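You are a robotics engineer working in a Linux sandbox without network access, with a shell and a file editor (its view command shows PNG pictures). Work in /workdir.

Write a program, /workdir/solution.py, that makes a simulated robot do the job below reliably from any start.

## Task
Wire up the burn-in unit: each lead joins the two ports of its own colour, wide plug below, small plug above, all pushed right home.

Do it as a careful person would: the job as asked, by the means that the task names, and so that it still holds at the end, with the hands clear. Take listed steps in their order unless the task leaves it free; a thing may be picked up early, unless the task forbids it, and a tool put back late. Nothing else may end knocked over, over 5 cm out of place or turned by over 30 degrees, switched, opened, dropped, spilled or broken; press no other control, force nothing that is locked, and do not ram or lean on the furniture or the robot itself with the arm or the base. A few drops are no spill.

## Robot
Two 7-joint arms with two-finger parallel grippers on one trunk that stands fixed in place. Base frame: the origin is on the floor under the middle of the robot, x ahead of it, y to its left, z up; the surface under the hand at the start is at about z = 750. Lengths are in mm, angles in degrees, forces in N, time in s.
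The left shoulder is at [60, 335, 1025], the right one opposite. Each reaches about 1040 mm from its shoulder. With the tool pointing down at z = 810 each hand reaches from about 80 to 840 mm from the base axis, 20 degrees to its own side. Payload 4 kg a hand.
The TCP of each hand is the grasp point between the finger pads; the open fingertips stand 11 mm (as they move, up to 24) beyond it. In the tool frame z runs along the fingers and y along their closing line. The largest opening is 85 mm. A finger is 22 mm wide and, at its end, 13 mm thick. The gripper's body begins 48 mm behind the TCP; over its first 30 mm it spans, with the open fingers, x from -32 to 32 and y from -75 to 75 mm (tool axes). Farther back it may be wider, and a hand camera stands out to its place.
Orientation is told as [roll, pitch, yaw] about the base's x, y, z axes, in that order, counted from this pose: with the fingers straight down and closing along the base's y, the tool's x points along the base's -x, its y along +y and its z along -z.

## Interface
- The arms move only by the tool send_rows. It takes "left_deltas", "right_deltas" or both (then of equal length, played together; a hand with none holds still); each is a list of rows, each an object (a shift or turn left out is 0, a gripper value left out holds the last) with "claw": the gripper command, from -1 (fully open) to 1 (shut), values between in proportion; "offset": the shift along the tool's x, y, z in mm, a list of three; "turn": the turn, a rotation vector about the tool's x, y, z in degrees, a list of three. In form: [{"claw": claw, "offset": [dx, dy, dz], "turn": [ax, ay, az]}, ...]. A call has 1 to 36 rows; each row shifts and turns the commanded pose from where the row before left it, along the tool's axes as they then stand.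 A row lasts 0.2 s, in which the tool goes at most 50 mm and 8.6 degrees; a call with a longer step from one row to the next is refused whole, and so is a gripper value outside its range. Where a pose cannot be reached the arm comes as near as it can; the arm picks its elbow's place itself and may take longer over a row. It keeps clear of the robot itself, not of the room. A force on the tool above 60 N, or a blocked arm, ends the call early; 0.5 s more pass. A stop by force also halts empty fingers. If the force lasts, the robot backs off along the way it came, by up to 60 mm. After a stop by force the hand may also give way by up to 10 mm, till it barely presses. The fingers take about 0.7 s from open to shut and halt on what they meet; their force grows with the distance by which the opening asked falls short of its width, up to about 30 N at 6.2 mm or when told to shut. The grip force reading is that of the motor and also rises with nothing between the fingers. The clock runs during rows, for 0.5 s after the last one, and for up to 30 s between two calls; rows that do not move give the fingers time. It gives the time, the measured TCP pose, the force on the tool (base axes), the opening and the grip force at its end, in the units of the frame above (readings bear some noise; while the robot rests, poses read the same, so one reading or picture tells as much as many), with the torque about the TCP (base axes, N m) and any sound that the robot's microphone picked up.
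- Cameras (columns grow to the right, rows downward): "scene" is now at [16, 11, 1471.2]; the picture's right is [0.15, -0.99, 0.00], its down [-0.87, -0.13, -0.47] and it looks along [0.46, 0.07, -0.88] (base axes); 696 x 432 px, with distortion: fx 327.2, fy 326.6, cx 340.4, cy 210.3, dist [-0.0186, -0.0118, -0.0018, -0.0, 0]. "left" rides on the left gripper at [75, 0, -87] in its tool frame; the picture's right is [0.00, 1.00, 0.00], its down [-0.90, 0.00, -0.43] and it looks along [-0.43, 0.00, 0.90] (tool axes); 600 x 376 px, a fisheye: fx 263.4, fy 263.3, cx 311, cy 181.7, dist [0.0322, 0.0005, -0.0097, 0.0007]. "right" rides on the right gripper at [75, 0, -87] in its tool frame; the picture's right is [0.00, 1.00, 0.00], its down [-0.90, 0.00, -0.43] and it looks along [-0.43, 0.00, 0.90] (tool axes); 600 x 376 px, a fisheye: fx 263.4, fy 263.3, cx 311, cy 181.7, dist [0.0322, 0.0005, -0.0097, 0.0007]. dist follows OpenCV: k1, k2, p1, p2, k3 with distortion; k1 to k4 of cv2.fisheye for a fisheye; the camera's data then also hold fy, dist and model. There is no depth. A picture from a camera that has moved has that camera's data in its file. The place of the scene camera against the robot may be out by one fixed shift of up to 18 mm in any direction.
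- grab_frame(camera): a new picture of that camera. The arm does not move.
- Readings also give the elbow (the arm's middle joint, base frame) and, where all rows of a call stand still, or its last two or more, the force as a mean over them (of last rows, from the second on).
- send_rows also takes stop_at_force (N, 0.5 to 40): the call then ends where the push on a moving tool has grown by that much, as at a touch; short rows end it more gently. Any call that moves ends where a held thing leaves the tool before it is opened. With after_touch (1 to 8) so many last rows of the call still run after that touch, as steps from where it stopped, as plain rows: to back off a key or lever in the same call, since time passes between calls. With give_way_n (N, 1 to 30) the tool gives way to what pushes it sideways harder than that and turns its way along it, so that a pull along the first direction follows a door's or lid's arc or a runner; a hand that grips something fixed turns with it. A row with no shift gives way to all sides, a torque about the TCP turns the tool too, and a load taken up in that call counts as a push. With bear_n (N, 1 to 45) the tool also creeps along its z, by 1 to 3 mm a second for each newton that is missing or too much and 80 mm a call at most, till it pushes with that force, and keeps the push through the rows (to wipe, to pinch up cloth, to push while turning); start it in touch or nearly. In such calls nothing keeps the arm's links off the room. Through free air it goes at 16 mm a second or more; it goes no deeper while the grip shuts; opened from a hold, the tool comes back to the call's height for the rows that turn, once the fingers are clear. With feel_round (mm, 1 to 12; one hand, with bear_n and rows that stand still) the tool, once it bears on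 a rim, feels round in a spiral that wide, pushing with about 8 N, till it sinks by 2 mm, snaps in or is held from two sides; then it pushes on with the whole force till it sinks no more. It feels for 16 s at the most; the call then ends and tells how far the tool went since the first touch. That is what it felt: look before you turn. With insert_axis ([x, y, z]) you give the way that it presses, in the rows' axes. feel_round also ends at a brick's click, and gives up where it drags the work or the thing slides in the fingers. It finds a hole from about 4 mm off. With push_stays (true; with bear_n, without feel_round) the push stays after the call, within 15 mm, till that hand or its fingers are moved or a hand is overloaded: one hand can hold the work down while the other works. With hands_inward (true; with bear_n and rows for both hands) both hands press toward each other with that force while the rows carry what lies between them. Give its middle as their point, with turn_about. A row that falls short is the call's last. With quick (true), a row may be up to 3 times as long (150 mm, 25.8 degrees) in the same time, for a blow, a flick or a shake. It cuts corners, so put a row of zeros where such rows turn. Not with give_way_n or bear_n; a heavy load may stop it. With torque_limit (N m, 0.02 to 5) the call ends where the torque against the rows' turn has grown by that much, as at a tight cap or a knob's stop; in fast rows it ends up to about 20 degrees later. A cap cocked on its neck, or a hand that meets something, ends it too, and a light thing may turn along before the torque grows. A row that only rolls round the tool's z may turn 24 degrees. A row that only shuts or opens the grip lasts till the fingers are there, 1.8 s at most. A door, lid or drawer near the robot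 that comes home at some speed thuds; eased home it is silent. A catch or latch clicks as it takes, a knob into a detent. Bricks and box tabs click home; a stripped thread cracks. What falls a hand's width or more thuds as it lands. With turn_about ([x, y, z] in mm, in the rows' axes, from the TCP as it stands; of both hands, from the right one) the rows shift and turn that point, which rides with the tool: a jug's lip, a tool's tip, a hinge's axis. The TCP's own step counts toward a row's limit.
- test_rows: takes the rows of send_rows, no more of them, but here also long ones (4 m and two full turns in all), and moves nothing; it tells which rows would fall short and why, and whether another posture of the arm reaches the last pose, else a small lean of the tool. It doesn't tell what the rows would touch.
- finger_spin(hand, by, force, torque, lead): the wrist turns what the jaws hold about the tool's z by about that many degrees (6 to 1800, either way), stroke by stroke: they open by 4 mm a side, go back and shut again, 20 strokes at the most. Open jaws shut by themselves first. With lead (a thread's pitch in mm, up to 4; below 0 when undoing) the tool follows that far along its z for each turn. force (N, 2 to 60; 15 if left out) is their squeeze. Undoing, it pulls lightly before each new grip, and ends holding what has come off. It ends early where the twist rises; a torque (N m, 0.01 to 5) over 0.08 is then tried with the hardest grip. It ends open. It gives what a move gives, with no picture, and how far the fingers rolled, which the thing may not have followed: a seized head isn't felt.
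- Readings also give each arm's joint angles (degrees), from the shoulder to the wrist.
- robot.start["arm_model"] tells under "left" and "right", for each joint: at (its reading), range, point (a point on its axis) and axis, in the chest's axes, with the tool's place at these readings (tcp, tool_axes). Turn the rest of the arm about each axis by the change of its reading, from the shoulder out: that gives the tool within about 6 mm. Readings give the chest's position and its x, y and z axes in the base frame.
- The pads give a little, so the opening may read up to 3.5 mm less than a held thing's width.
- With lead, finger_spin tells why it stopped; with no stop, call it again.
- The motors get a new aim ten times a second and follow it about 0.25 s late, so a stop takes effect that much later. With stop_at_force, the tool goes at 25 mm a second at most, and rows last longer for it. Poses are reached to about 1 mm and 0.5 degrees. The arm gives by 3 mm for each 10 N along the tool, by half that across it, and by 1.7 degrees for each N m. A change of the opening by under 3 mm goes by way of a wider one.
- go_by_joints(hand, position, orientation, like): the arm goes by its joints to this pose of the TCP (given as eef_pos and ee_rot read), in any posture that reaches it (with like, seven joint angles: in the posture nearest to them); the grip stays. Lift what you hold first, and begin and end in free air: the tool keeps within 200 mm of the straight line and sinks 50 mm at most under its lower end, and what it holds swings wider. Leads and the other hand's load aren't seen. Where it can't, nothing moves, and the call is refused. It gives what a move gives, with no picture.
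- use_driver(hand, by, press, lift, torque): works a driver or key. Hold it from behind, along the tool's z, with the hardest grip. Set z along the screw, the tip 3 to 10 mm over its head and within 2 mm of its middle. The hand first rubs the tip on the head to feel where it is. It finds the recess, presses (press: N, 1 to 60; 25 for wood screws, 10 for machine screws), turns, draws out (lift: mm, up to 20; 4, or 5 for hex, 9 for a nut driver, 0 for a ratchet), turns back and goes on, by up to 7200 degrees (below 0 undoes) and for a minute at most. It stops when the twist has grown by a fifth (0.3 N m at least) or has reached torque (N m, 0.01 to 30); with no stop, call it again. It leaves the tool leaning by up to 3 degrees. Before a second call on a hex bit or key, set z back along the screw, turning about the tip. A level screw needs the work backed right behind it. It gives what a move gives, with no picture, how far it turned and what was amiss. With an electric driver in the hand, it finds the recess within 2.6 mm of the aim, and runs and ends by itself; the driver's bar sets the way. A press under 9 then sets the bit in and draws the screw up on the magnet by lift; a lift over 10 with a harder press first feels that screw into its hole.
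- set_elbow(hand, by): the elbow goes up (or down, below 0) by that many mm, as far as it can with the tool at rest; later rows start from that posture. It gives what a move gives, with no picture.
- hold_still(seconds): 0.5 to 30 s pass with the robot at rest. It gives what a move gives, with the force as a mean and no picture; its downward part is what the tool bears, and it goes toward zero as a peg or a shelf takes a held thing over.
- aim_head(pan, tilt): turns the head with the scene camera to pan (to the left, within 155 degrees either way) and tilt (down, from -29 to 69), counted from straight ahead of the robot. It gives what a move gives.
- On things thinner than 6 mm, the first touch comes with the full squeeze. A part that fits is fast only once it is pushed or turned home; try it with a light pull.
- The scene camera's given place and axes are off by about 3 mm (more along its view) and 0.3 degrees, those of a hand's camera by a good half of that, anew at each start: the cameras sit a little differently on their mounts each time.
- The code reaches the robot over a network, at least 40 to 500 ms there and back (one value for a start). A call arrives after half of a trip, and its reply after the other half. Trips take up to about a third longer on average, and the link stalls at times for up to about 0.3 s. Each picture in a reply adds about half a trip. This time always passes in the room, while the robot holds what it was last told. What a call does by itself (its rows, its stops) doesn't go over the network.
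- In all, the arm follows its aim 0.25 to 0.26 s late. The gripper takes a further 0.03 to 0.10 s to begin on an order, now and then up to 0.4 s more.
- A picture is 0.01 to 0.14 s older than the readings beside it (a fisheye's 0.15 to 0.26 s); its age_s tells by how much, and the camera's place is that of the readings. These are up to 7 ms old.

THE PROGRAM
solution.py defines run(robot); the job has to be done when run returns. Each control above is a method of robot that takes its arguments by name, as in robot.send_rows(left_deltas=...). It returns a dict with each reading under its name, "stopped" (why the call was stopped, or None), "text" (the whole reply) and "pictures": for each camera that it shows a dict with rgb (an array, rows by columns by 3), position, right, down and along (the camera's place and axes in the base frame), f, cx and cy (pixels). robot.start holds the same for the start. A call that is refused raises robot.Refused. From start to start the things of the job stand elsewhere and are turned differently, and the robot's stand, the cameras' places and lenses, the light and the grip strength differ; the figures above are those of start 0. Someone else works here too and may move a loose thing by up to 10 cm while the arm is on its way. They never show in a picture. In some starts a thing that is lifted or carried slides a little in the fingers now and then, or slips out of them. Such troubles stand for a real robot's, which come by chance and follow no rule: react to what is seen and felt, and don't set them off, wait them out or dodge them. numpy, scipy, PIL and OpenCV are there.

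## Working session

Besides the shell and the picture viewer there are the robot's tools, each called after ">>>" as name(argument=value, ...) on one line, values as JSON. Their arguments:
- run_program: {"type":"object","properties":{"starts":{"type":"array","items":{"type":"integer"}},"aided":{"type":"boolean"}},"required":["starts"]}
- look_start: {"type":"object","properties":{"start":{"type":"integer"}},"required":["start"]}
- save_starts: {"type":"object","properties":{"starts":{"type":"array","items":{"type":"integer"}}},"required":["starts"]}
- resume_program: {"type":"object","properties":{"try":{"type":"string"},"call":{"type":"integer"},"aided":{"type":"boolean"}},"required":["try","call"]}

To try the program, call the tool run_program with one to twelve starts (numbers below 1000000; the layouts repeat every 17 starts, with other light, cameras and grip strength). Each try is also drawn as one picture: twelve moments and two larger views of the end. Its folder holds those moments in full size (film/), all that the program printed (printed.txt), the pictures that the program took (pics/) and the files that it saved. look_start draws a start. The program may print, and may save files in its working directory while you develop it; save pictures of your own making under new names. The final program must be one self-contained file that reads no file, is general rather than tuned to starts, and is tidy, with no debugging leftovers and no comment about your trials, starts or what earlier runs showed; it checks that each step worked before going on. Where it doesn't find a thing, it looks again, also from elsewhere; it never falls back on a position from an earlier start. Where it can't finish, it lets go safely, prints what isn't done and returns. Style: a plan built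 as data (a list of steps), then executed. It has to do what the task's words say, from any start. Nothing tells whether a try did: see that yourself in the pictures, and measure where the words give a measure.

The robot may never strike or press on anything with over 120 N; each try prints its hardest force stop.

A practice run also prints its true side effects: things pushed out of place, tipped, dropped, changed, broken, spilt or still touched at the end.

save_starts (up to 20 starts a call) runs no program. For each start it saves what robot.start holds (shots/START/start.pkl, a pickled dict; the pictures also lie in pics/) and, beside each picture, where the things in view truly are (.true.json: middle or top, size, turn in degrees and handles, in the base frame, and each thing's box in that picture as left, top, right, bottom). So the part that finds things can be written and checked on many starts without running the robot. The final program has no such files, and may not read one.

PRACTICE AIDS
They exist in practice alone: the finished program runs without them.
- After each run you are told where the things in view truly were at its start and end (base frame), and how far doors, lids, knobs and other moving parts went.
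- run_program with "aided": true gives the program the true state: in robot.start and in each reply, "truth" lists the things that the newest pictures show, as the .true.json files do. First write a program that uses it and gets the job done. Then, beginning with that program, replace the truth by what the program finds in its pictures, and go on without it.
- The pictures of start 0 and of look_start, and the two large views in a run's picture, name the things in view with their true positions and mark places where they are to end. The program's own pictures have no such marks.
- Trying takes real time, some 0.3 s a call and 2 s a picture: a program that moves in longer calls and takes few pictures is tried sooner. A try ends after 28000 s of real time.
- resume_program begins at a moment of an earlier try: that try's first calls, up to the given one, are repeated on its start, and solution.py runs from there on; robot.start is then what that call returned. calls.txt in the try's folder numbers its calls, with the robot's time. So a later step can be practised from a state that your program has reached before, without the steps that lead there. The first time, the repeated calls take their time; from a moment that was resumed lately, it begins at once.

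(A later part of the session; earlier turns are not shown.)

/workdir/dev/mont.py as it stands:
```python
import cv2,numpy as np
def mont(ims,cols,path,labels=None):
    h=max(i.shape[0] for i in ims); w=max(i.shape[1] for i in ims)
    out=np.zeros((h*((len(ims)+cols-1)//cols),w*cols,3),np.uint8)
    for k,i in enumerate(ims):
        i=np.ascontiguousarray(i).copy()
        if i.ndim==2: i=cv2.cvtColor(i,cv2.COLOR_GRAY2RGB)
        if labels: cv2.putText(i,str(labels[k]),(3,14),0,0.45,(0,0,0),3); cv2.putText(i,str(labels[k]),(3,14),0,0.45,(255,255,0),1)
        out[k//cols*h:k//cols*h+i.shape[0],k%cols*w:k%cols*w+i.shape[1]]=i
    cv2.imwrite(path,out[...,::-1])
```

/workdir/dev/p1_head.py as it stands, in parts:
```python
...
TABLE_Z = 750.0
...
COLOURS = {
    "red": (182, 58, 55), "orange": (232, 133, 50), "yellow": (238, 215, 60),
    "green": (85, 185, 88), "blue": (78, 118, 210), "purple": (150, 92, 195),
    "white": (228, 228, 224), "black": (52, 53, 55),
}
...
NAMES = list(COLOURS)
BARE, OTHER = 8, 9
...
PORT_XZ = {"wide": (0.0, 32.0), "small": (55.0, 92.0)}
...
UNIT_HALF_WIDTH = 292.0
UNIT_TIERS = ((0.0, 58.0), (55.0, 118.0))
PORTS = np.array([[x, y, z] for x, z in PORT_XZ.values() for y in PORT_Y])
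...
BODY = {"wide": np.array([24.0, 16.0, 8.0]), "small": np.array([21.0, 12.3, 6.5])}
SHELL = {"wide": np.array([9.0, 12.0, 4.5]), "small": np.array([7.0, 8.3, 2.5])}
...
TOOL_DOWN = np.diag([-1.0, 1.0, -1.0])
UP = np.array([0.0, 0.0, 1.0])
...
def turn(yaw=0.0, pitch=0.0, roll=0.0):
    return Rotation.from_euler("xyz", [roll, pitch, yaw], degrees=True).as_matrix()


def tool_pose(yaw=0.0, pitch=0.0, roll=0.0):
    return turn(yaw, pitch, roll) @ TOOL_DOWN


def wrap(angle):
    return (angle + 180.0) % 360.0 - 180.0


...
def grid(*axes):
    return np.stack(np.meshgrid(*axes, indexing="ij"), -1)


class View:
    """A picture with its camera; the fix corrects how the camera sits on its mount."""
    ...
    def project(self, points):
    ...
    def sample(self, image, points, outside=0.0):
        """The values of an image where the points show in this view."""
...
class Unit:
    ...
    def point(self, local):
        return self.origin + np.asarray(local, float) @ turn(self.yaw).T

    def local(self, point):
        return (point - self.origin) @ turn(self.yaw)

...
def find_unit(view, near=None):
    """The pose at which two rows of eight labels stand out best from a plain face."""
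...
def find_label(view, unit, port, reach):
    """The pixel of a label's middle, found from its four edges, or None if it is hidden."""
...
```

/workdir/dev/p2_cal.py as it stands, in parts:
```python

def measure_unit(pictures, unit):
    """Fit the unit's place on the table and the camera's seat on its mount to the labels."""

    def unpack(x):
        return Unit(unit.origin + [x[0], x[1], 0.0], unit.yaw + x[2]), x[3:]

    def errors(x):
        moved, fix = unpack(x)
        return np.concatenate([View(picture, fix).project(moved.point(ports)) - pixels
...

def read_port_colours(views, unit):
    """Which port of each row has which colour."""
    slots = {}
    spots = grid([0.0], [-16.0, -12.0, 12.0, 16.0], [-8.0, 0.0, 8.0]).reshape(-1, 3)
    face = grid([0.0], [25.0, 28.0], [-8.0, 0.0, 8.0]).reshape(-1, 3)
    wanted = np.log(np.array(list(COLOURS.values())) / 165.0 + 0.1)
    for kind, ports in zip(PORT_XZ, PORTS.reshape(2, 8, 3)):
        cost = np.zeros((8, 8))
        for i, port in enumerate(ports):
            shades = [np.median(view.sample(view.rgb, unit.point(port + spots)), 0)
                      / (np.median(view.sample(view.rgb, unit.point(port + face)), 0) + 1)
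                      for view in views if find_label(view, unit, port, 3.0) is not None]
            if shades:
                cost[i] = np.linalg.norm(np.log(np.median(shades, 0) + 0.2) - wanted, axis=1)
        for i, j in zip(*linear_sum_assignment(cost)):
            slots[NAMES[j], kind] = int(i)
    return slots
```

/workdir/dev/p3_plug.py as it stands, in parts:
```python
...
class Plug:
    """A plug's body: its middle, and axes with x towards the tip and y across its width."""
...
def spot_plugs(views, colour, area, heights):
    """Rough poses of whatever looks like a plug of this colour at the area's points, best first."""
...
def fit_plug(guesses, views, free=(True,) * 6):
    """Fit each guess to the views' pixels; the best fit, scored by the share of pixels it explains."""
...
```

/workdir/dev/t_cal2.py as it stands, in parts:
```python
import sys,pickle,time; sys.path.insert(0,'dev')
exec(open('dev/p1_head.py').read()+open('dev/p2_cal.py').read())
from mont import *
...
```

```bash
cd /workdir; python3 - <<'E'
s=open('dev/p2_cal.py').read()
i=s.index("def read_port_colours")
new='''

def measure_unit(albums, unit):
    """Fit the unit's place and each camera's seat on its mount to the labels; one album to a camera."""

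    def unpack(x):
        return Unit(unit.origin + [x[0], x[1], 0.0], unit.yaw + x[2]), x[3:].reshape(-1, 6)

    def errors(x):
        moved, fixes = unpack(x)
        return np.concatenate([View(picture, fixes[k]).project(moved.point(ports)) - pixels
                               for k, picture, ports, pixels in sightings]).ravel()

    spread = np.array([20.0, 20.0, 3.0] + [2.0, 2.0, 4.0, 0.2, 0.2, 0.2] * len(albums))
    x = np.zeros(len(spread))
    for reach in (12.0, 5.0, 3.0):
        moved, fixes = unpack(x)
        sightings = []
        for k, album in enumerate(albums):
            for picture in album:
                found = [(port, find_label(View(picture, fixes[k]), moved, port, reach)) for port in PORTS]
                found = [pair for pair in found if pair[1] is not None]
                if found:
                    sightings.append((k, picture, *map(np.array, zip(*found))))
            if sum(len(ports) for camera, _, ports, _ in sightings if camera == k) < 12:
                return None
        for scale in (reach / 2, 0.7):
            x = least_squares(lambda x: np.concatenate([errors(x), 0.5 * x / spread]), x,
                              loss="cauchy", f_scale=scale).x
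    if (np.hypot(*errors(x).reshape(-1, 2).T) < 1.5).mean() < 0.7:
        return None
    return unpack(x)


'''
s=new+s[i:].replace("np.median(shades, 0) + 0.2)","np.median(shades, 0) + 0.1)")
open('dev/p2_cal.py','w').write(s)
E
cat > dev/t_cal3.py <<'E'
import sys,pickle,time; sys.path.insert(0,'dev')
exec(''.join(open(f'dev/{f}.py').read() for f in ('p1_head','p2_cal','p3_plug')))
np.set_printoptions(precision=2,suppress=True,linewidth=200)
for st in (5,11,4):
    d=pickle.load(open(f'runs/007_start{st}/data.pkl','rb')); u0=Unit(*d['unit'])
    A=[d['cal'][h] for h in ('left','right')]
    us=[find_unit(View(a[0]),u0) for a in A]
    u,F=measure_unit(A,Unit(np.mean([x.origin for x in us],0),np.mean([x.yaw for x in us])))
    print(u.origin,u.yaw,F.ravel())
    sl=read_port_colours([View(p,f) for a,f in zip(A,F) for p in a],u); print([[c for c in sorted(NAMES,key=lambda c:sl[c,k])] for k in BODY])
E
python3 dev/t_cal3.py
cat > dev/p4_grip.py <<'E'


# ---------------------------------------------------------------- the grips

FINGER_LENGTH, FINGER_THICKNESS, TIP_BEYOND_TCP = 22.0, 13.0, 24.0
CABLE = 3.2
MAP_X, MAP_Y = np.arange(-80.0, 80.1), np.arange(-50.0, 50.1)
HAND_POINTS = np.concatenate([  # fingers, knuckles, body and camera, in the tool frame
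    grid(xs, ys, zs).reshape(-1, 3) for xs, ys, zs in (
        ([-11, 0, 11], [-26, -13, 13, 26], [24, 10, -5]), ([-16, 0, 16], [-50, -30, 30, 50], [-20, -35]),
        ([-32, 0, 32], [-68, -35, 0, 35, 68], [-48, -65]), ([55, 80, 100], [-25, 0, 25], [-68, -90]))])


@dataclass
class Grip:
    """The fingers come down at the landing, slide along the plug to the position and shut there."""
    landing: np.ndarray
    position: np.ndarray
    axes: np.ndarray
    opening: float
    purpose: str
    cost: float


def clutter(views, plug):
    """Maps around the plug, x along it: foreign things, its own lead, what is raised and what is bulky."""
    plane = [*plug.centre[:2], TABLE_Z] + grid(MAP_X, MAP_Y, [0.0])[:, :, 0] @ turn(plug.yaw).T
    heights = np.array([1.5, 5.0, 9.0, 14.0, 20.0, 27.0, 35.0, 44.0, 54.0, 65.0, 77.0, 90.0])
    space = plane + heights[:, None, None, None] * UP
    sight = np.array([view.sample(view.open_sight, space) > 0.9 for view in views])
    foreign, own, raised, bulky = np.zeros((4, *plane.shape[:2]), bool)
    for index in (*range(len(NAMES)), OTHER):
        masks = [(view.classes == index).astype(np.uint8) for view in views]
        if index == OTHER:
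            masks = [cv2.morphologyEx(mask, cv2.MORPH_OPEN, np.ones((5, 5))) for mask in masks]
        seen = [view.sample(cv2.GaussianBlur(mask.astype(np.float32), (0, 0), 0.9), space)
                for view, mask in zip(views, masks)]
        agreed = np.where(sight, seen, 1.0).min(0) * (sight.sum(0) >= 2)
        agreed[:2] = np.where(sight.sum(0) == 1, np.where(sight, seen, 0.0).max(0), agreed)[:2]
        filled = agreed > 0.35
        here = filled.any(0)
        (own if index == NAMES.index(plug.colour) else foreign)[here] = True
        raised |= here & (agreed[2:].max(0) > agreed[:2].max(0) + 0.1)
        bulky |= cv2.morphologyEx(filled[1].astype(np.uint8), cv2.MORPH_OPEN, np.ones((7, 7))) > 0
    return foreign, own, raised, bulky


def hits_unit(unit, seated, position, axes):
    """Whether the hand at this pose would meet the unit or a plug that sits in it."""
    points = unit.local(position + HAND_POINTS @ axes.T)
    x, y, z = points.T
    if any(((x > front - 3) & (z < top + 4) & (np.abs(y) < UNIT_HALF_WIDTH + 5)).any() for front, top in UNIT_TIERS):
        return True
    return any((np.abs(points - unit.local(unit.port(*key)) + [17, 0, 0]) < [20, 13, 11]).all(1).any() for key in seated)


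def plan_grips(views, plug, unit, seated):
    """All the ways to take hold of the plug, the cleanest first.

    A grip on the rear of the body serves to "plug"; any other only to "shift" it to a better place.
    """
    foreign, own, raised, bulky = clutter(views, plug)
    length, width, height = BODY[plug.kind]

    def area(cells, x0, x1, y0, y1):
        along = (MAP_X >= min(x0, x1) - FINGER_LENGTH / 2 - 1) & (MAP_X <= max(x0, x1) + FINGER_LENGTH / 2 + 1)
        return cells[along][:, (np.abs(MAP_Y) >= y0) & (np.abs(MAP_Y) <= y1)].sum() / 100.0

    beside = foreign | (own & (np.abs(MAP_Y) > width / 2 + 2.5))
    over = foreign & (raised | ((np.abs(MAP_Y) < width / 2) & (np.abs(MAP_X) < length / 2)[:, None]))
    pitch = float(np.clip(plug.pitch, -35, 35)) if abs(plug.pitch) > 7 else 0.0
    roll = float(np.clip(plug.roll, -25, 25)) if abs(plug.roll) > 12 else 0.0
    dip = FINGER_LENGTH / 2 * abs(np.sin(np.radians(pitch))) + (width / 2 + 16) * abs(np.sin(np.radians(roll)))
    frame = turn(plug.yaw, pitch, roll)
    holds = [(-4.0, "plug", 0.0), (-9.0, "plug", 0.25), (-13.0, "plug", 0.6), (8.0, "shift", 1.6), (14.0, "shift", 1.8)]
    holds += [(-length / 2 - back, "shift", 2.0 + back / 50) for back in (13.0, 22.0, 32.0, 44.0)]
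    grips = []
    for at, purpose, base in holds:
        on_cable = at < -length / 2 - 10
        if on_cable and area(own & ~raised, at, at, 0, 9) < 0.4:
            continue
        for opening in width + np.array([7.0, 13.0, 22.0]):
            inner, outer = opening / 2 - 1.0, opening / 2 + FINGER_THICKNESS + 1.0
            for slide in (0.0,) if on_cable or pitch or roll else np.arange(-42.0, 42.1, 6.0):
                land = at + slide
                lying = area(beside & ~raised, land, land, 0 if on_cable else width / 2, outer)
                cost = (base + 0.012 * (opening - width - 7) + 0.3 * min(lying, 1.0)
                        + (2.0 * lying if on_cable else 0.0)
                        + 0.5 * area(beside & raised, land, land, inner, outer)
                        + 6.0 * area(bulky & beside, land, land, width / 2 + 1, outer)
                        + 2.0 * area(over, land, land, 0, inner))
                if slide:
                    cost += (0.25 + 0.008 * abs(slide) + 0.1 * area(beside, land, at, width / 2, outer)
                             + 0.6 * area(bulky & beside, land, at, width / 2 + 1, outer))
                middle = plug.point([at, 0, 0]) if pitch else plug.centre + at * frame[:, 0]
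                floor = TABLE_Z + dip + (CABLE + 0.5 if lying > 0.08 and not on_cable else 1.0)
                tips = middle + (1.0 - height / 2) * frame[:, 2]
                tips[2] = floor - 0.5 if on_cable and not pitch else max(tips[2], floor)
                position = tips + TIP_BEYOND_TCP * frame[:, 2]
                landing = position + slide * frame[:, 0]
                for axes, use, extra in ((frame @ TOOL_DOWN, purpose, 0.0),
                                         (frame @ turn(180.0) @ TOOL_DOWN, "shift", 1.7 if purpose == "plug" else 0.2)):
                    if not any(hits_unit(unit, seated, point, axes) for point in (landing, position, position + 25 * UP)):
                        grips.append(Grip(landing, position, axes, opening, use, cost + extra))
    return sorted(grips, key=lambda grip: grip.cost)
E
cat > dev/p5_hand.py <<'E'


# ---------------------------------------------------------------- the hands

POSTURE = [-35.0, 42.0, -70.0, 105.0, 45.0, 65.0, 120.0]
TRAVEL_Z = TABLE_Z + 230.0
WIDE_OPEN = 85.0


class Hand:
    """One arm with its gripper and camera."""

    def __init__(self, robot, name):
        self.robot, self.name = robot, name
        self.side = 1.0 if name == "left" else -1.0
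        self.fix = np.zeros(6)
        self.sounds = ""
        self.parked = False
        self.note(robot.start)

    def note(self, reply, target=None):
        """Take in a reply, and keep track of the pose that the arm is being told to hold."""
        self.stopped = reply["stopped"]
        self.position = np.array(reply[self.name + "_eef_pos"], float)
        self.axes = tool_pose(*reply[self.name + "_ee_rot"][::-1])
        self.width = reply[self.name + "_width"]
        self.force = np.array(reply.get(self.name + "_mean force", reply[self.name + "_force"]), float)
        self.sounds += " ".join(line for line in reply["text"].splitlines() if line.startswith("heard"))
        self.aim = self.position, self.axes
        if target is not None and not self.stopped:
            miss = self.position - target[0]
            if np.linalg.norm(self.force) > 3.5:
                self.aim = target
            elif np.linalg.norm(miss) < 2.0:
                self.aim = target[0] + 0.3 * miss, self.axes

    def rows(self, poses, step, swing=8.0):
        rows, (position, axes) = [], self.aim
        for to_position, to_axes in poses:
            shift = to_position - position
            twist = Rotation.from_matrix(axes.T @ to_axes).as_rotvec(degrees=True)
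            count = int(np.ceil(max(1, np.linalg.norm(shift) / step, np.linalg.norm(twist) / swing)))
            for i in range(count):
                now = axes @ Rotation.from_rotvec(twist * i / count, degrees=True).as_matrix()
                rows.append({"offset": (shift @ now / count).tolist(), "turn": (twist / count).tolist()})
            position, axes = to_position, to_axes
        return rows

    def send(self, rows, target=None, **options):
        for first in range(0, len(rows), 36):
            reply = self.robot.send_rows(**{self.name + "_deltas": rows[first:first + 36]}, **options)
            self.note(reply, target if first + 36 >= len(rows) else None)
            if self.stopped:
                return False
        return True

    def move(self, *poses, step=40.0, opening=None, rest=0, **options):
        """Go through the poses, each (position, axes); False if the move was stopped."""
        rows = self.rows(poses, step) + [{} for _ in range(rest)]
        if opening is not None:
            rows[0]["claw"] = 1.0 - opening / 42.5
        return self.send(rows, poses[-1], **options)

    def shift(self, offset, **options):
        return self.move((self.aim[0] + offset, self.aim[1]), **options)

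    def rise(self, z, **options):
        return self.aim[0][2] >= z or self.shift((z - self.aim[0][2]) * UP, **options)

    def can_reach(self, *poses):
        rows = self.rows(poses, 1000.0, 90.0)
        return "every row is in reach" in self.robot.test_rows(**{self.name + "_deltas": rows})["text"]

    def travel(self, position, yaw=0.0):
        """Go high over the table to the position, in a posture with the elbow out."""
        self.rise(TRAVEL_Z - 20.0)
        self.parked = False
        try:
            self.note(self.robot.go_by_joints(hand=self.name, position=[float(v) for v in position],
                                              orientation=[0.0, 0.0, float(yaw)], like=POSTURE))
        except self.robot.Refused:
            self.move((position, tool_pose(yaw)))

    def park(self):
        if not self.parked:
            self.travel(np.array([340.0, 490.0 * self.side, TRAVEL_Z + 60.0]))
            self.parked = True

    def set_opening(self, opening):
        self.send([{"claw": 1.0 - opening / 42.5}], self.aim)

    def look(self):
        return View(self.robot.grab_frame(camera=self.name)["pictures"][self.name], self.fix)

    def look_from(self, position, axes):
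        self.move((position, axes), opening=WIDE_OPEN, rest=2)
        return self.look()
E
cat > dev/p6_job.py <<'E'


# ---------------------------------------------------------------- the job

ATTEMPTS, ROUNDS = 4, 3
CARRY_HEIGHT = {"wide": 60.0, "small": 122.0}
PUSH = 22.0


class Job:
    """What is known of the scene, and the steps that the plan is made of."""

    def __init__(self, robot):
        self.robot = robot
        self.hands = [Hand(robot, "left"), Hand(robot, "right")]
        self.unit = None
        self.seated = set()
        self.last_seen = {}

    def use(self, hand):
        for other in self.hands:
            if other is not hand:
                other.park()
        return hand

    def hands_for(self, point):
        return sorted(self.hands, key=lambda hand: -hand.side * point[1])

    # -- getting to know the unit

    def spot_unit(self):
        for hand in self.hands:
            hand.park()
        for pan, tilt in ((0, 58), (0, 48), (15, 55), (-15, 55)):
            self.robot.aim_head(pan=pan, tilt=tilt)
            self.robot.hold_still(seconds=0.5)
            self.unit = find_unit(View(self.robot.grab_frame(camera="scene")["pictures"]["scene"]))
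            if self.unit is not None:
                return True
        return False

    def survey_unit(self):
        stations = [(-70, 170, 170, 0, -20), (-70, 170, 130, 35, -20), (-70, 130, 130, -35, -20),
                    (-60, 100, 105, 0, -25), (-70, 200, 105, 0, -10), (-70, 100, 110, 0, 0)]
        albums = [[], []]
        for back in (0.0, 25.0, -15.0):
            for hand, album in zip(self.hands, albums):
                self.use(hand).travel(self.unit.point([-90.0, 170.0 * hand.side, 230.0]), self.unit.yaw)
                album[:0] = [hand.look_from(self.unit.point([x - back, y * hand.side, z]),
                                            tool_pose(self.unit.yaw + yaw * hand.side, pitch)).picture
                             for x, y, z, yaw, pitch in stations]
            rough = [find_unit(View(album[0]), self.unit) or self.unit for album in albums]
            fit = measure_unit(albums, Unit(np.mean([u.origin for u in rough], 0), np.mean([u.yaw for u in rough])))
            if fit is not None:
                self.unit, (self.hands[0].fix, self.hands[1].fix) = fit
                self.unit.slots = read_port_colours([View(picture, hand.fix) for hand, album in zip(self.hands, albums)
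                                                     for picture in album], self.unit)
                return True
        return False

    # -- finding a plug

    def table_area(self, xs, ys):
        return self.unit.point(grid(np.arange(*xs, 2.0), np.arange(*ys, 2.0), [0.0])[:, :, 0])

    def is_loose(self, plug, view):
        """Whether a sighting is neither a label on the unit nor a plug that already sits in it."""
        x, y, _ = self.unit.local(plug.centre)
        if x > -8.0 and abs(y) < UNIT_HALF_WIDTH + 5.0:
            return False
        homes = [self.unit.port(*key) - 14.0 * self.unit.inward for key in self.seated if key[0] == plug.colour]
        return all(np.linalg.norm(view.project(home) - view.project(plug.centre)) > 13.0 for home in homes)

    def examine(self, hand, colour, point):
        """Three close views of a place, and the plugs of the colour that they show there."""
        x, y, _ = self.unit.local(point)
        views = [hand.look_from(self.unit.point([x + dx, y + dy, 135.0]), tool_pose(self.unit.yaw))
                 for dx, dy in ((45.0, 38.0), (45.0, -38.0), (-15.0, 0.0))]
        area = self.table_area((x - 60, x + 60), (y - 70, y + 70))
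        guesses = [g for g in spot_plugs(views, colour, area, [5, 12, 20, 30, 42]) if self.is_loose(g, views[0])]
        plugs = []
        while guesses and len(plugs) < 3:
            same = [g for g in guesses if np.linalg.norm(g.centre - guesses[0].centre) < 16.0]
            guesses = [g for g in guesses if not any(g is s for s in same)]
            same = [g for g in same if g.score > same[0].score - 0.25 and (colour, g.kind) not in self.seated]
            plugs.append(fit_plug(same[:3], views) if same else None)
        return views, [plug for plug in plugs if plug is not None and plug.score > 0.4]

    def find_plug(self, colour, kind):
        """Look over the table from place to place till the plug is found; gives the hand, plug and views."""
        port = self.unit.port(colour, kind)
        first = self.unit.local(self.last_seen.get(colour, self.unit.port(colour, "wide")))[1]
        others = sorted(np.arange(-330.0, 331.0, 165.0), key=lambda y: abs(y - first))
        examined = []
        for x, y in [(-90.0, first)] + [(-110.0, y) for y in others]:
            station = self.unit.point([x, y, 230.0])
            hand = self.use(self.hands_for((station + port) / 2)[0])
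            hand.travel(station, self.unit.yaw)
            view = hand.look_from(station, tool_pose(self.unit.yaw))
            guesses = spot_plugs([view], colour, self.table_area((-290, 60), (y - 230, y + 230)), [5])
            guesses = [g for g in guesses if self.is_loose(g, view)]
            for guess in sorted(guesses, key=lambda g: -g.score - 0.2 * (g.kind == kind))[:6]:
                if any(np.linalg.norm(guess.centre - point) < 35.0 for point in examined):
                    continue
                examined.append(guess.centre)
                hand = self.use(self.hands_for((guess.centre + port) / 2)[0])
                if hand.parked:
                    hand.travel(guess.centre * [1, 1, 0] + TRAVEL_Z * UP, self.unit.yaw)
                views, plugs = self.examine(hand, colour, guess.centre)
                plugs = [plug for plug in plugs if plug.kind == kind]
                if plugs:
                    plug = settle(max(plugs, key=lambda plug: plug.score))
                    self.last_seen[colour] = plug.centre
                    return hand, plug, views
        return None

    # -- handling a plug

    def choose_grip(self, hand, plug, views, tried):
        """The cleanest grip that a hand can reach, passing over ways that have just failed."""
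        grips = plan_grips(views, plug, self.unit, self.seated)
        grips.sort(key=lambda grip: grip.cost + sum(0.5 * (np.linalg.norm(grip.landing - spot) < 5) for spot in tried))
        port = self.unit.port(plug.colour, plug.kind) - 15.0 * self.unit.inward + 21.0 * UP
        verdicts = {}
        for grip in grips:
            way = grip.purpose, bool(grip.axes[:, 0] @ plug.axes[:, 0] < 0)
            if way not in verdicts:
                poses = [(grip.landing * [1, 1, 0] + (TABLE_Z + 135.0) * UP, grip.axes), (grip.position, grip.axes)]
                if grip.purpose == "plug":
                    poses += [poses[0], (port, tool_pose(self.unit.yaw))]
                hands = sorted(self.hands, key=lambda other: other is not hand)
                verdicts[way] = next((other for other in hands if other.can_reach(*poses)), None)
            if verdicts[way] is not None:
                return verdicts[way], grip
        return None

    def pick_up(self, hand, plug, grip):
        """Take the grip; False, with the hand empty and clear, if it did not take as planned."""
        if self.use(hand).parked:
            hand.travel(grip.landing * [1, 1, 0] + TRAVEL_Z * UP, self.unit.yaw)
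        back = -grip.axes[:, 2]
        hand.move((grip.landing * [1, 1, 0] + (TABLE_Z + 135.0) * UP, grip.axes), opening=grip.opening, rest=2)
        hand.move((grip.landing + 14.0 * back, grip.axes), step=25.0)
        hand.move((grip.landing, grip.axes), step=4.0, stop_at_force=8.0)
        if np.linalg.norm(hand.position - grip.landing) < 3.0:
            hand.move((grip.position, grip.axes), step=5.0, stop_at_force=8.0)
        if np.linalg.norm(hand.position - grip.position) < 3.0:
            hand.set_opening(0.0)
            width = BODY[plug.kind][1]
            if abs(hand.width - width) < 1.2 or (grip.purpose == "shift" and 1.0 < hand.width < width + 5.0):
                return True
        self.let_go(hand, grip.opening)
        return False

    def let_go(self, hand, opening):
        hand.set_opening(opening)
        hand.shift(-25.0 * hand.axes[:, 2], step=12.0)
        hand.rise(TABLE_Z + 140.0, step=25.0)

    def put_down(self, hand, plug, grip):
        """Lay the plug down a little way out from the unit, pointing at it as far as the arm allows."""
        x, y, _ = self.unit.local(plug.centre)
        spot = self.unit.point([max(x - 45.0, -170.0) if x > -130.0 else x + 45.0, np.clip(y, -270.0, 300.0), 0.0])
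        swing = wrap(self.unit.yaw - plug.yaw)
        for share in (1.0, 0.7, 0.4, 0.0):
            spin = turn(plug.yaw + share * swing) @ turn(plug.yaw, plug.pitch, plug.roll * (abs(plug.roll) < 40)).T
            axes = spin @ grip.axes
            position = spot + spin @ (grip.position - plug.centre)
            position[2] = TABLE_Z + TIP_BEYOND_TCP + 5.0
            above = position * [1, 1, 0] + max(hand.position[2], position[2] + 10.0) * UP
            if hand.can_reach((above, axes), (position, axes)) and not hits_unit(self.unit, self.seated, position, axes):
                hand.move((above, axes), (position + 10.0 * UP, axes), step=15.0)
                hand.move((position, axes), step=4.0, stop_at_force=6.0)
                break
        self.let_go(hand, grip.opening)

    def push_home(self, hand, plug):
        """Carry the plug, which lay at the given pose when the fingers shut, to its port and push it in."""
        inward = self.unit.inward
        body, shell = BODY[plug.kind], SHELL[plug.kind]
        tip = (plug.point([body[0] / 2 + shell[0], 0, 0]) - hand.position) @ hand.axes * [1, 0, 1]
        forward = plug.axes[:, 0] @ hand.axes
        axes = tool_pose(self.unit.yaw, -np.degrees(np.arctan2(forward[2], -forward[0])))
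        mouth = self.unit.port(plug.colour, plug.kind) - axes @ tip
        height = (TABLE_Z + CARRY_HEIGHT[plug.kind] + tip[2]) * UP
        drawn = hand.position - 18.0 * turn(plug.yaw)[:, 0] + 5.0 * UP
        hand.move((drawn, hand.axes), (drawn * [1, 1, 0] + height, hand.axes), step=15.0)
        hand.move(((mouth - 25.0 * inward) * [1, 1, 0] + height, axes), (mouth - 6.0 * inward, axes), step=20.0)
        hand.move((mouth - 6.0 * inward, axes))
        if abs(hand.width - body[1]) > 1.2:
            return False
        hand.sounds = ""
        hand.move((mouth + 34.0 * inward, axes), step=2.0, stop_at_force=PUSH)
        if "snap" not in hand.sounds and abs(hand.width - body[1]) < 1.2:
            hand.send([{}, {}], bear_n=PUSH, feel_round=5.0, insert_axis=(inward @ hand.axes).tolist())
        if "snap" in hand.sounds:
            return True
        hand.shift(-25.0 * inward, step=5.0)
        hand.rise(height[2])
        return False

    def connect(self, colour, kind):
        tried = []
        for _ in range(ATTEMPTS):
            found = self.find_plug(colour, kind)
            if found is None:
                return False
            hand, plug, views = found
            choice = self.choose_grip(hand, plug, views, tried)
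            if choice is None:
                return False
            hand, grip = choice
            tried.append(grip.landing)
            if not self.pick_up(hand, plug, grip):
                continue
            if grip.purpose == "plug" and self.push_home(hand, plug):
                self.let_go(hand, BODY[kind][1] + 10.0)
                self.seated.add((colour, kind))
                return True
            self.put_down(hand, plug, grip)
        return False


def run(robot):
    job = Job(robot)
    if not (job.spot_unit() and job.survey_unit()):
        print("Not done: the unit was not found, so no lead is plugged in.")
        return
    plan = [(colour, kind) for kind in BODY for colour in sorted(NAMES, key=lambda c: job.unit.slots[c, kind])]
    for _ in range(ROUNDS):
        for step in plan:
            if step not in job.seated:
                job.connect(*step)
    for hand in job.hands:
        hand.park()
    print("Not done:", [step for step in plan if step not in job.seated])
E
cat >> dev/p3_plug.py <<'E'


def settle(plug):
    """Take a plug that is all but flat on the table as lying flat on it."""
    rest = TABLE_Z + BODY[plug.kind][2] / 2
    if plug.centre[2] < rest + 1.8 and abs(plug.pitch) < 7.0 and abs(plug.roll) < 15.0:
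        return Plug(plug.colour, plug.kind, np.append(plug.centre[:2], rest), turn(plug.yaw), plug.score)
    return plug
E
cat > dev/p9_debug.py <<'E'


# ---- development logging (not part of the final program)
import time as _time, pickle as _pickle
_S = dict(clock=0.0, calls=0, n=0)
def _f(v): return "(" + ",".join("%.1f" % x for x in np.ravel(v)) + ")"
def _log(*a): print("[%d %.0fs]" % (_S["calls"], _S["clock"]), *a, flush=True)
def _wrap(cls, name, after):
    inner = getattr(cls, name)
    def outer(*a, **k):
        r = inner(*a, **k); after(r, *a, **k); return r
    setattr(cls, name, outer)
def _noted(r, self, reply, target=None):
    _S["clock"] = reply["clock"]; _S["reply"] = reply
    h = [l for l in reply["text"].splitlines() if l.startswith("heard")]
    if (h and h != ["heard: snap"]) or (reply["stopped"] and np.linalg.norm(self.force) > 25): _log("   ", self.name, h, reply["stopped"], _f(self.force))
_wrap(Hand, "note", _noted)
def _pl(job, p): return "%s %s at %s yaw %.0f p %.0f r %.0f sc %.2f" % (p.colour, p.kind, _f(job.unit.local(p.centre)), p.yaw, p.pitch, p.roll, p.score)
_wrap(Job, "survey_unit", lambda r, j: _log("unit", r, _f(j.unit.origin), "%.2f" % j.unit.yaw, _f(j.hands[0].fix), _f(j.hands[1].fix), "".join(c[0] for k in BODY for c in sorted(NAMES, key=lambda c: j.unit.slots.get((c, k), 0)))))
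def _examined(r, j, hand, colour, point):
    _S["n"] += 1
    _pickle.dump(dict(views=[(v.picture, hand.fix) for v in r[0]], colour=colour, point=point, unit=(j.unit.origin, j.unit.yaw, j.unit.slots), seated=set(j.seated), plugs=[vars(p) for p in r[1]]), open("ex%02d.pkl" % _S["n"], "wb"))
    if not r[1]: _log("ex%d" % _S["n"], colour, _f(j.unit.local(point)), "nothing")
_wrap(Job, "examine", _examined)
_wrap(Job, "find_plug", lambda r, j, c, k: _log("ex%d" % _S["n"], _pl(j, r[1]) if r else "NOT FOUND %s %s" % (c, k)))
def _grip(p, g): return "%s at %.0f slide %.0f open %.0f tips %.1f cost %.2f" % (g.purpose, (g.position - p.centre) @ turn(p.yaw)[:, 0], (g.landing - g.position) @ turn(p.yaw)[:, 0], g.opening, g.position[2] - 774, g.cost)
_wrap(Job, "choose_grip", lambda r, j, *a: r is None and _log("NO GRIP"))
def _picked(r, j, h, p, g):
    _log("   ", h.name, _grip(p, g), "->", "ok" if r else "FAIL", "w %.1f" % _S.get("w", -1), _f(_S.get("pos", g.position) - g.position)); _S.pop("w", 0); _S.pop("pos", 0)
_wrap(Job, "pick_up", _picked)
_wrap(Hand, "set_opening", lambda r, h, o: o == 0 and _S.update(w=h.width, pos=h.position))
def _sent(r, h, rows, target=None, **o):
    if o.get("stop_at_force") == PUSH or "feel_round" in o:
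        _log("    push" if "stop_at_force" in o else "    FEEL", _f(h.position - (target[0] - 34 * np.array([1, 0, 0]))) if target else _f(h.position), h.sounds, "w %.1f" % h.width, _f(h.force), "" if h.stopped else "unstopped")
_wrap(Hand, "send", _sent)
_wrap(Job, "push_home", lambda r, j, h, p: r or _log("    PUSH FAILED w %.1f" % h.width))
_run = run
class _Counting:
    def __init__(self, robot): self._r = robot
    def __getattr__(self, n):
        v = getattr(self._r, n)
        if n in ("start", "Refused"): return v
        def call(**k):
            _S["calls"] += 1
            return v(**k)
        return call
def run(robot):
    _run(_Counting(robot))
E
cat > dev/build.sh <<'E'
#!/bin/bash
cd /workdir/dev; cat p1_head.py p2_cal.py p3_plug.py p4_grip.py p5_hand.py p6_job.py "$@" > ../solution.py; python3 -c "import sys; sys.path.insert(0,'..'); import solution"
E
chmod +x dev/build.sh; dev/build.sh p9_debug.py; grep -m3 -n . runs/007_start5/calls.txt
```

```text
[540.32  40.46 750.  ] 0.16224634644259325 [ 2.74  2.04 -0.77 -0.06  0.03 -0.15  2.56 -1.61  2.36 -0.01  0.01 -0.17]
[['white', 'red', 'black', 'yellow', 'orange', 'blue', 'purple', 'green'], ['red', 'yellow', 'white', 'black', 'blue', 'green', 'orange', 'purple']]
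[489.9   89.22 750.  ] -0.17806005571262556 [-0.24  0.54 -1.12 -0.01 -0.18  0.15  1.74  1.87 -0.2  -0.04 -0.15  0.24]
[['white', 'red', 'black', 'yellow', 'orange', 'blue', 'purple', 'green'], ['red', 'orange', 'white', 'black', 'blue', 'green', 'yellow', 'purple']]
[639.39 -59.92 750.  ] -0.046733246330968134 [ 1.37  1.92 -3.02  0.08  0.1  -0.11  0.63  0.45 -6.96 -0.16 -0.04  0.05]
[['white', 'red', 'black', 'yellow', 'orange', 'blue', 'purple', 'green'], ['red', 'yellow', 'white', 'black', 'blue', 'green', 'orange', 'purple']]
1:1 1.7 s send_rows
2:2 4.3 s send_rows
3:3 5.5 s aim_head
```

```bash
cd /workdir; cat > dev/t_col2.py <<'E'
import sys,pickle,time; sys.path.insert(0,'dev')
exec(''.join(open(f'dev/{f}.py').read() for f in ('p1_head','p2_cal','p3_plug')))
from mont import *
np.set_printoptions(precision=2,suppress=True,linewidth=250)
ims=[]
for st in (5,11,4):
    d=pickle.load(open(f'runs/007_start{st}/data.pkl','rb')); o,y,F=pickle.load(open(f'runs/007_start{st}/cal.pkl','rb')); unit=Unit(o,y)
    V=[View(p,F[h]) for h in F for p in d['cal'][h]]
    spots = grid([0.0], [-16.0, -12.0, 12.0, 16.0], [-8.0, 0.0, 8.0]).reshape(-1, 3)
    face = grid([0.0], [25.0, 28.0], [-8.0, 0.0, 8.0]).reshape(-1, 3)
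    for k,port in enumerate(PORTS):
        sh=[(np.median(v.sample(v.rgb, unit.point(port + spots)), 0), np.median(v.sample(v.rgb, unit.point(port + face)), 0)) for v in V if find_label(v, unit, port, 3.0) is not None]
        if st==11 or k>7: print(st,k,len(sh),np.median([a/(b+1) for a,b in sh],0) if sh else None, np.median([b for a,b in sh],0) if sh else None)
    if st==11: ims=[v.rgb for v in V[5:9]]
mont(ims,2,'v/a.png')
E
python3 dev/t_col2.py
```

```text
5 8 1 [1.23 0.28 0.23] [76.1  79.1  79.62]
5 9 1 [1.68 1.33 0.21] [86.26 92.96 94.23]
5 10 7 [1.62 1.56 1.5 ] [103.81 108.69 111.28]
5 11 3 [0.23 0.27 0.25] [108.33 116.13 119.38]
5 12 1 [0.26 0.5  1.1 ] [117.99 128.13 130.92]
5 13 7 [0.33 0.94 0.33] [106.59 118.21 118.72]
5 14 2 [1.46 0.7  0.19] [109.66 113.3  115.15]
5 15 3 [0.77 0.39 1.01] [ 88.27 100.81 103.43]
11 0 5 [1.64 1.51 1.46] [102.73 123.74 124.16]
11 1 4 [1.22 0.3  0.27] [109.32 125.43 126.8 ]
11 2 8 [0.16 0.29 0.28] [102.78 122.39 117.51]
11 3 7 [1.52 1.23 0.24] [108.2  126.13 123.06]
11 4 8 [1.48 0.72 0.24] [107.72 124.2  117.66]
11 5 8 [0.2  0.53 1.11] [103.38 124.58 120.07]
11 6 4 [0.72 0.38 1.  ] [ 98.17 117.83 111.78]
11 7 5 [0.29 0.96 0.34] [ 98.28 118.97 113.09]
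11 8 3 [1.25 0.29 0.25] [121.15 129.58 131.83]
11 9 1 [1.46 1.2  0.22] [128.55 141.05 143.65]
11 10 7 [1.58 1.47 1.42] [127.64 132.54 130.36]
11 11 2 [0.19 0.27 0.26] [125.25 139.11 141.53]
11 12 2 [0.43 0.93 2.28] [85.16 89.74 88.61]
11 13 7 [0.32 0.94 0.33] [126.19 133.81 127.79]
11 14 2 [2.68 1.6  0.73] [76.72 79.86 77.64]
11 15 2 [0.74 0.39 0.98] [119.74 128.69 126.37]
4 8 2 [1.24 0.26 0.21] [110.63 112.87 110.58]
4 9 1 [1.58 1.27 0.26] [ 98.8  106.38 104.3 ]
4 10 6 [1.6  1.5  1.45] [115.37 122.08 120.92]
4 11 1 [0.19 0.3  0.27] [116.47 125.33 123.  ]
4 12 1 [0.27 0.53 1.11] [127.18 134.31 132.47]
4 13 6 [0.34 0.94 0.32] [123.04 131.74 128.02]
4 14 2 [1.43 0.71 0.21] [135.16 140.97 139.99]
4 15 2 [0.73 0.42 0.99] [107.71 119.31 116.63]
```

View /workdir/v/a.png

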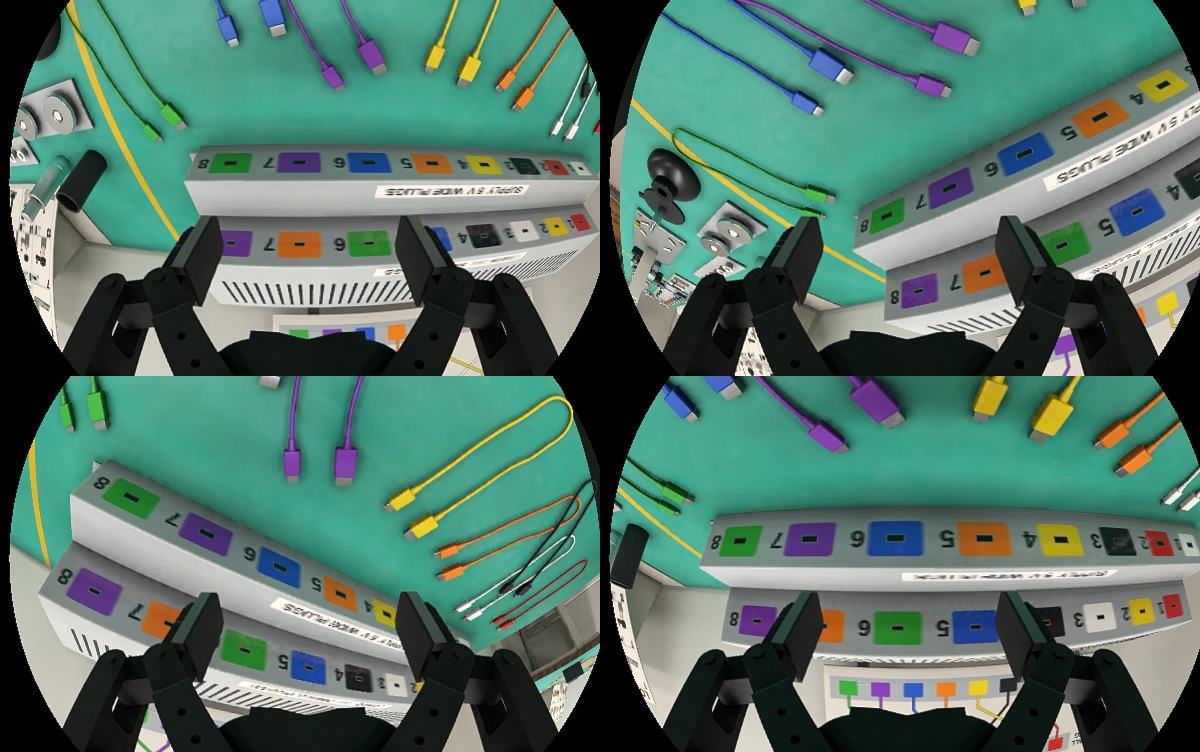

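```bash
cd /workdir; python3 - <<'E'
s=open('dev/p2_cal.py').read()
i=s.index("def read_port_colours")
s=s[:i]+'''def read_port_colours(views, unit):
    """Which port of each row has which colour, from each label's shade against the face beside it."""
    slots = {}
    spots = grid([0.0], [-16.0, -12.0, 12.0, 16.0], [-8.0, 0.0, 8.0]).reshape(-1, 3)
    face = grid([0.0], [-25.0, -27.0], [-8.0, 0.0, 8.0]).reshape(-1, 3)
    wanted = np.log(np.array(list(COLOURS.values())) / 155.0)
    for kind, ports in zip(PORT_XZ, PORTS.reshape(2, 8, 3)):
        cost = np.zeros((8, 8))
        for i, port in enumerate(ports):
            label, beside = unit.point(port + spots), unit.point(port + face)
            shades = [np.median(view.sample(view.rgb, label), 0) / (np.median(view.sample(view.rgb, beside), 0) + 1)
                      for view in views if np.linalg.norm(view.centre - label[0]) < 320.0
                      and view.sample(view.open_sight, np.concatenate([label, beside])).min() > 0.9]
            if shades:
                cost[i] = np.linalg.norm(np.log(np.median(shades, 0) + 0.1) - wanted, axis=1)
        for i, j in zip(*linear_sum_assignment(cost)):
            slots[NAMES[j], kind] = int(i)
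    return slots
'''
open('dev/p2_cal.py','w').write(s)
s=open('dev/p6_job.py').read()
s=s.replace('''[(-70, 170, 170, 0, -20), (-70, 170, 130, 35, -20), (-70, 130, 130, -35, -20),
                    (-60, 100, 105, 0, -25), (-70, 200, 105, 0, -10), (-70, 100, 110, 0, 0)]''','''[(-10, 160, 185, 0, -25), (-20, 190, 170, 50, -20), (-20, 110, 170, -35, -20),
                    (-45, 90, 105, 0, -25), (-45, 210, 105, 0, -25), (-70, 140, 110, 0, 0)]''')
open('dev/p6_job.py','w').write(s)
E
python3 dev/t_cal3.py; dev/build.sh p9_debug.py
```

```text
[540.32  40.46 750.  ] 0.16224634644259325 [ 2.74  2.04 -0.77 -0.06  0.03 -0.15  2.56 -1.61  2.36 -0.01  0.01 -0.17]
[['white', 'red', 'black', 'yellow', 'orange', 'blue', 'purple', 'green'], ['red', 'yellow', 'white', 'black', 'blue', 'green', 'orange', 'purple']]
[489.9   89.22 750.  ] -0.17806005571262556 [-0.24  0.54 -1.12 -0.01 -0.18  0.15  1.74  1.87 -0.2  -0.04 -0.15  0.24]
[['white', 'red', 'black', 'yellow', 'orange', 'blue', 'purple', 'green'], ['red', 'yellow', 'white', 'black', 'blue', 'green', 'orange', 'purple']]
[639.39 -59.92 750.  ] -0.046733246330968134 [ 1.37  1.92 -3.02  0.08  0.1  -0.11  0.63  0.45 -6.96 -0.16 -0.04  0.05]
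[['white', 'red', 'black', 'yellow', 'orange', 'blue', 'purple', 'green'], ['red', 'yellow', 'white', 'black', 'blue', 'green', 'orange', 'purple']]
```

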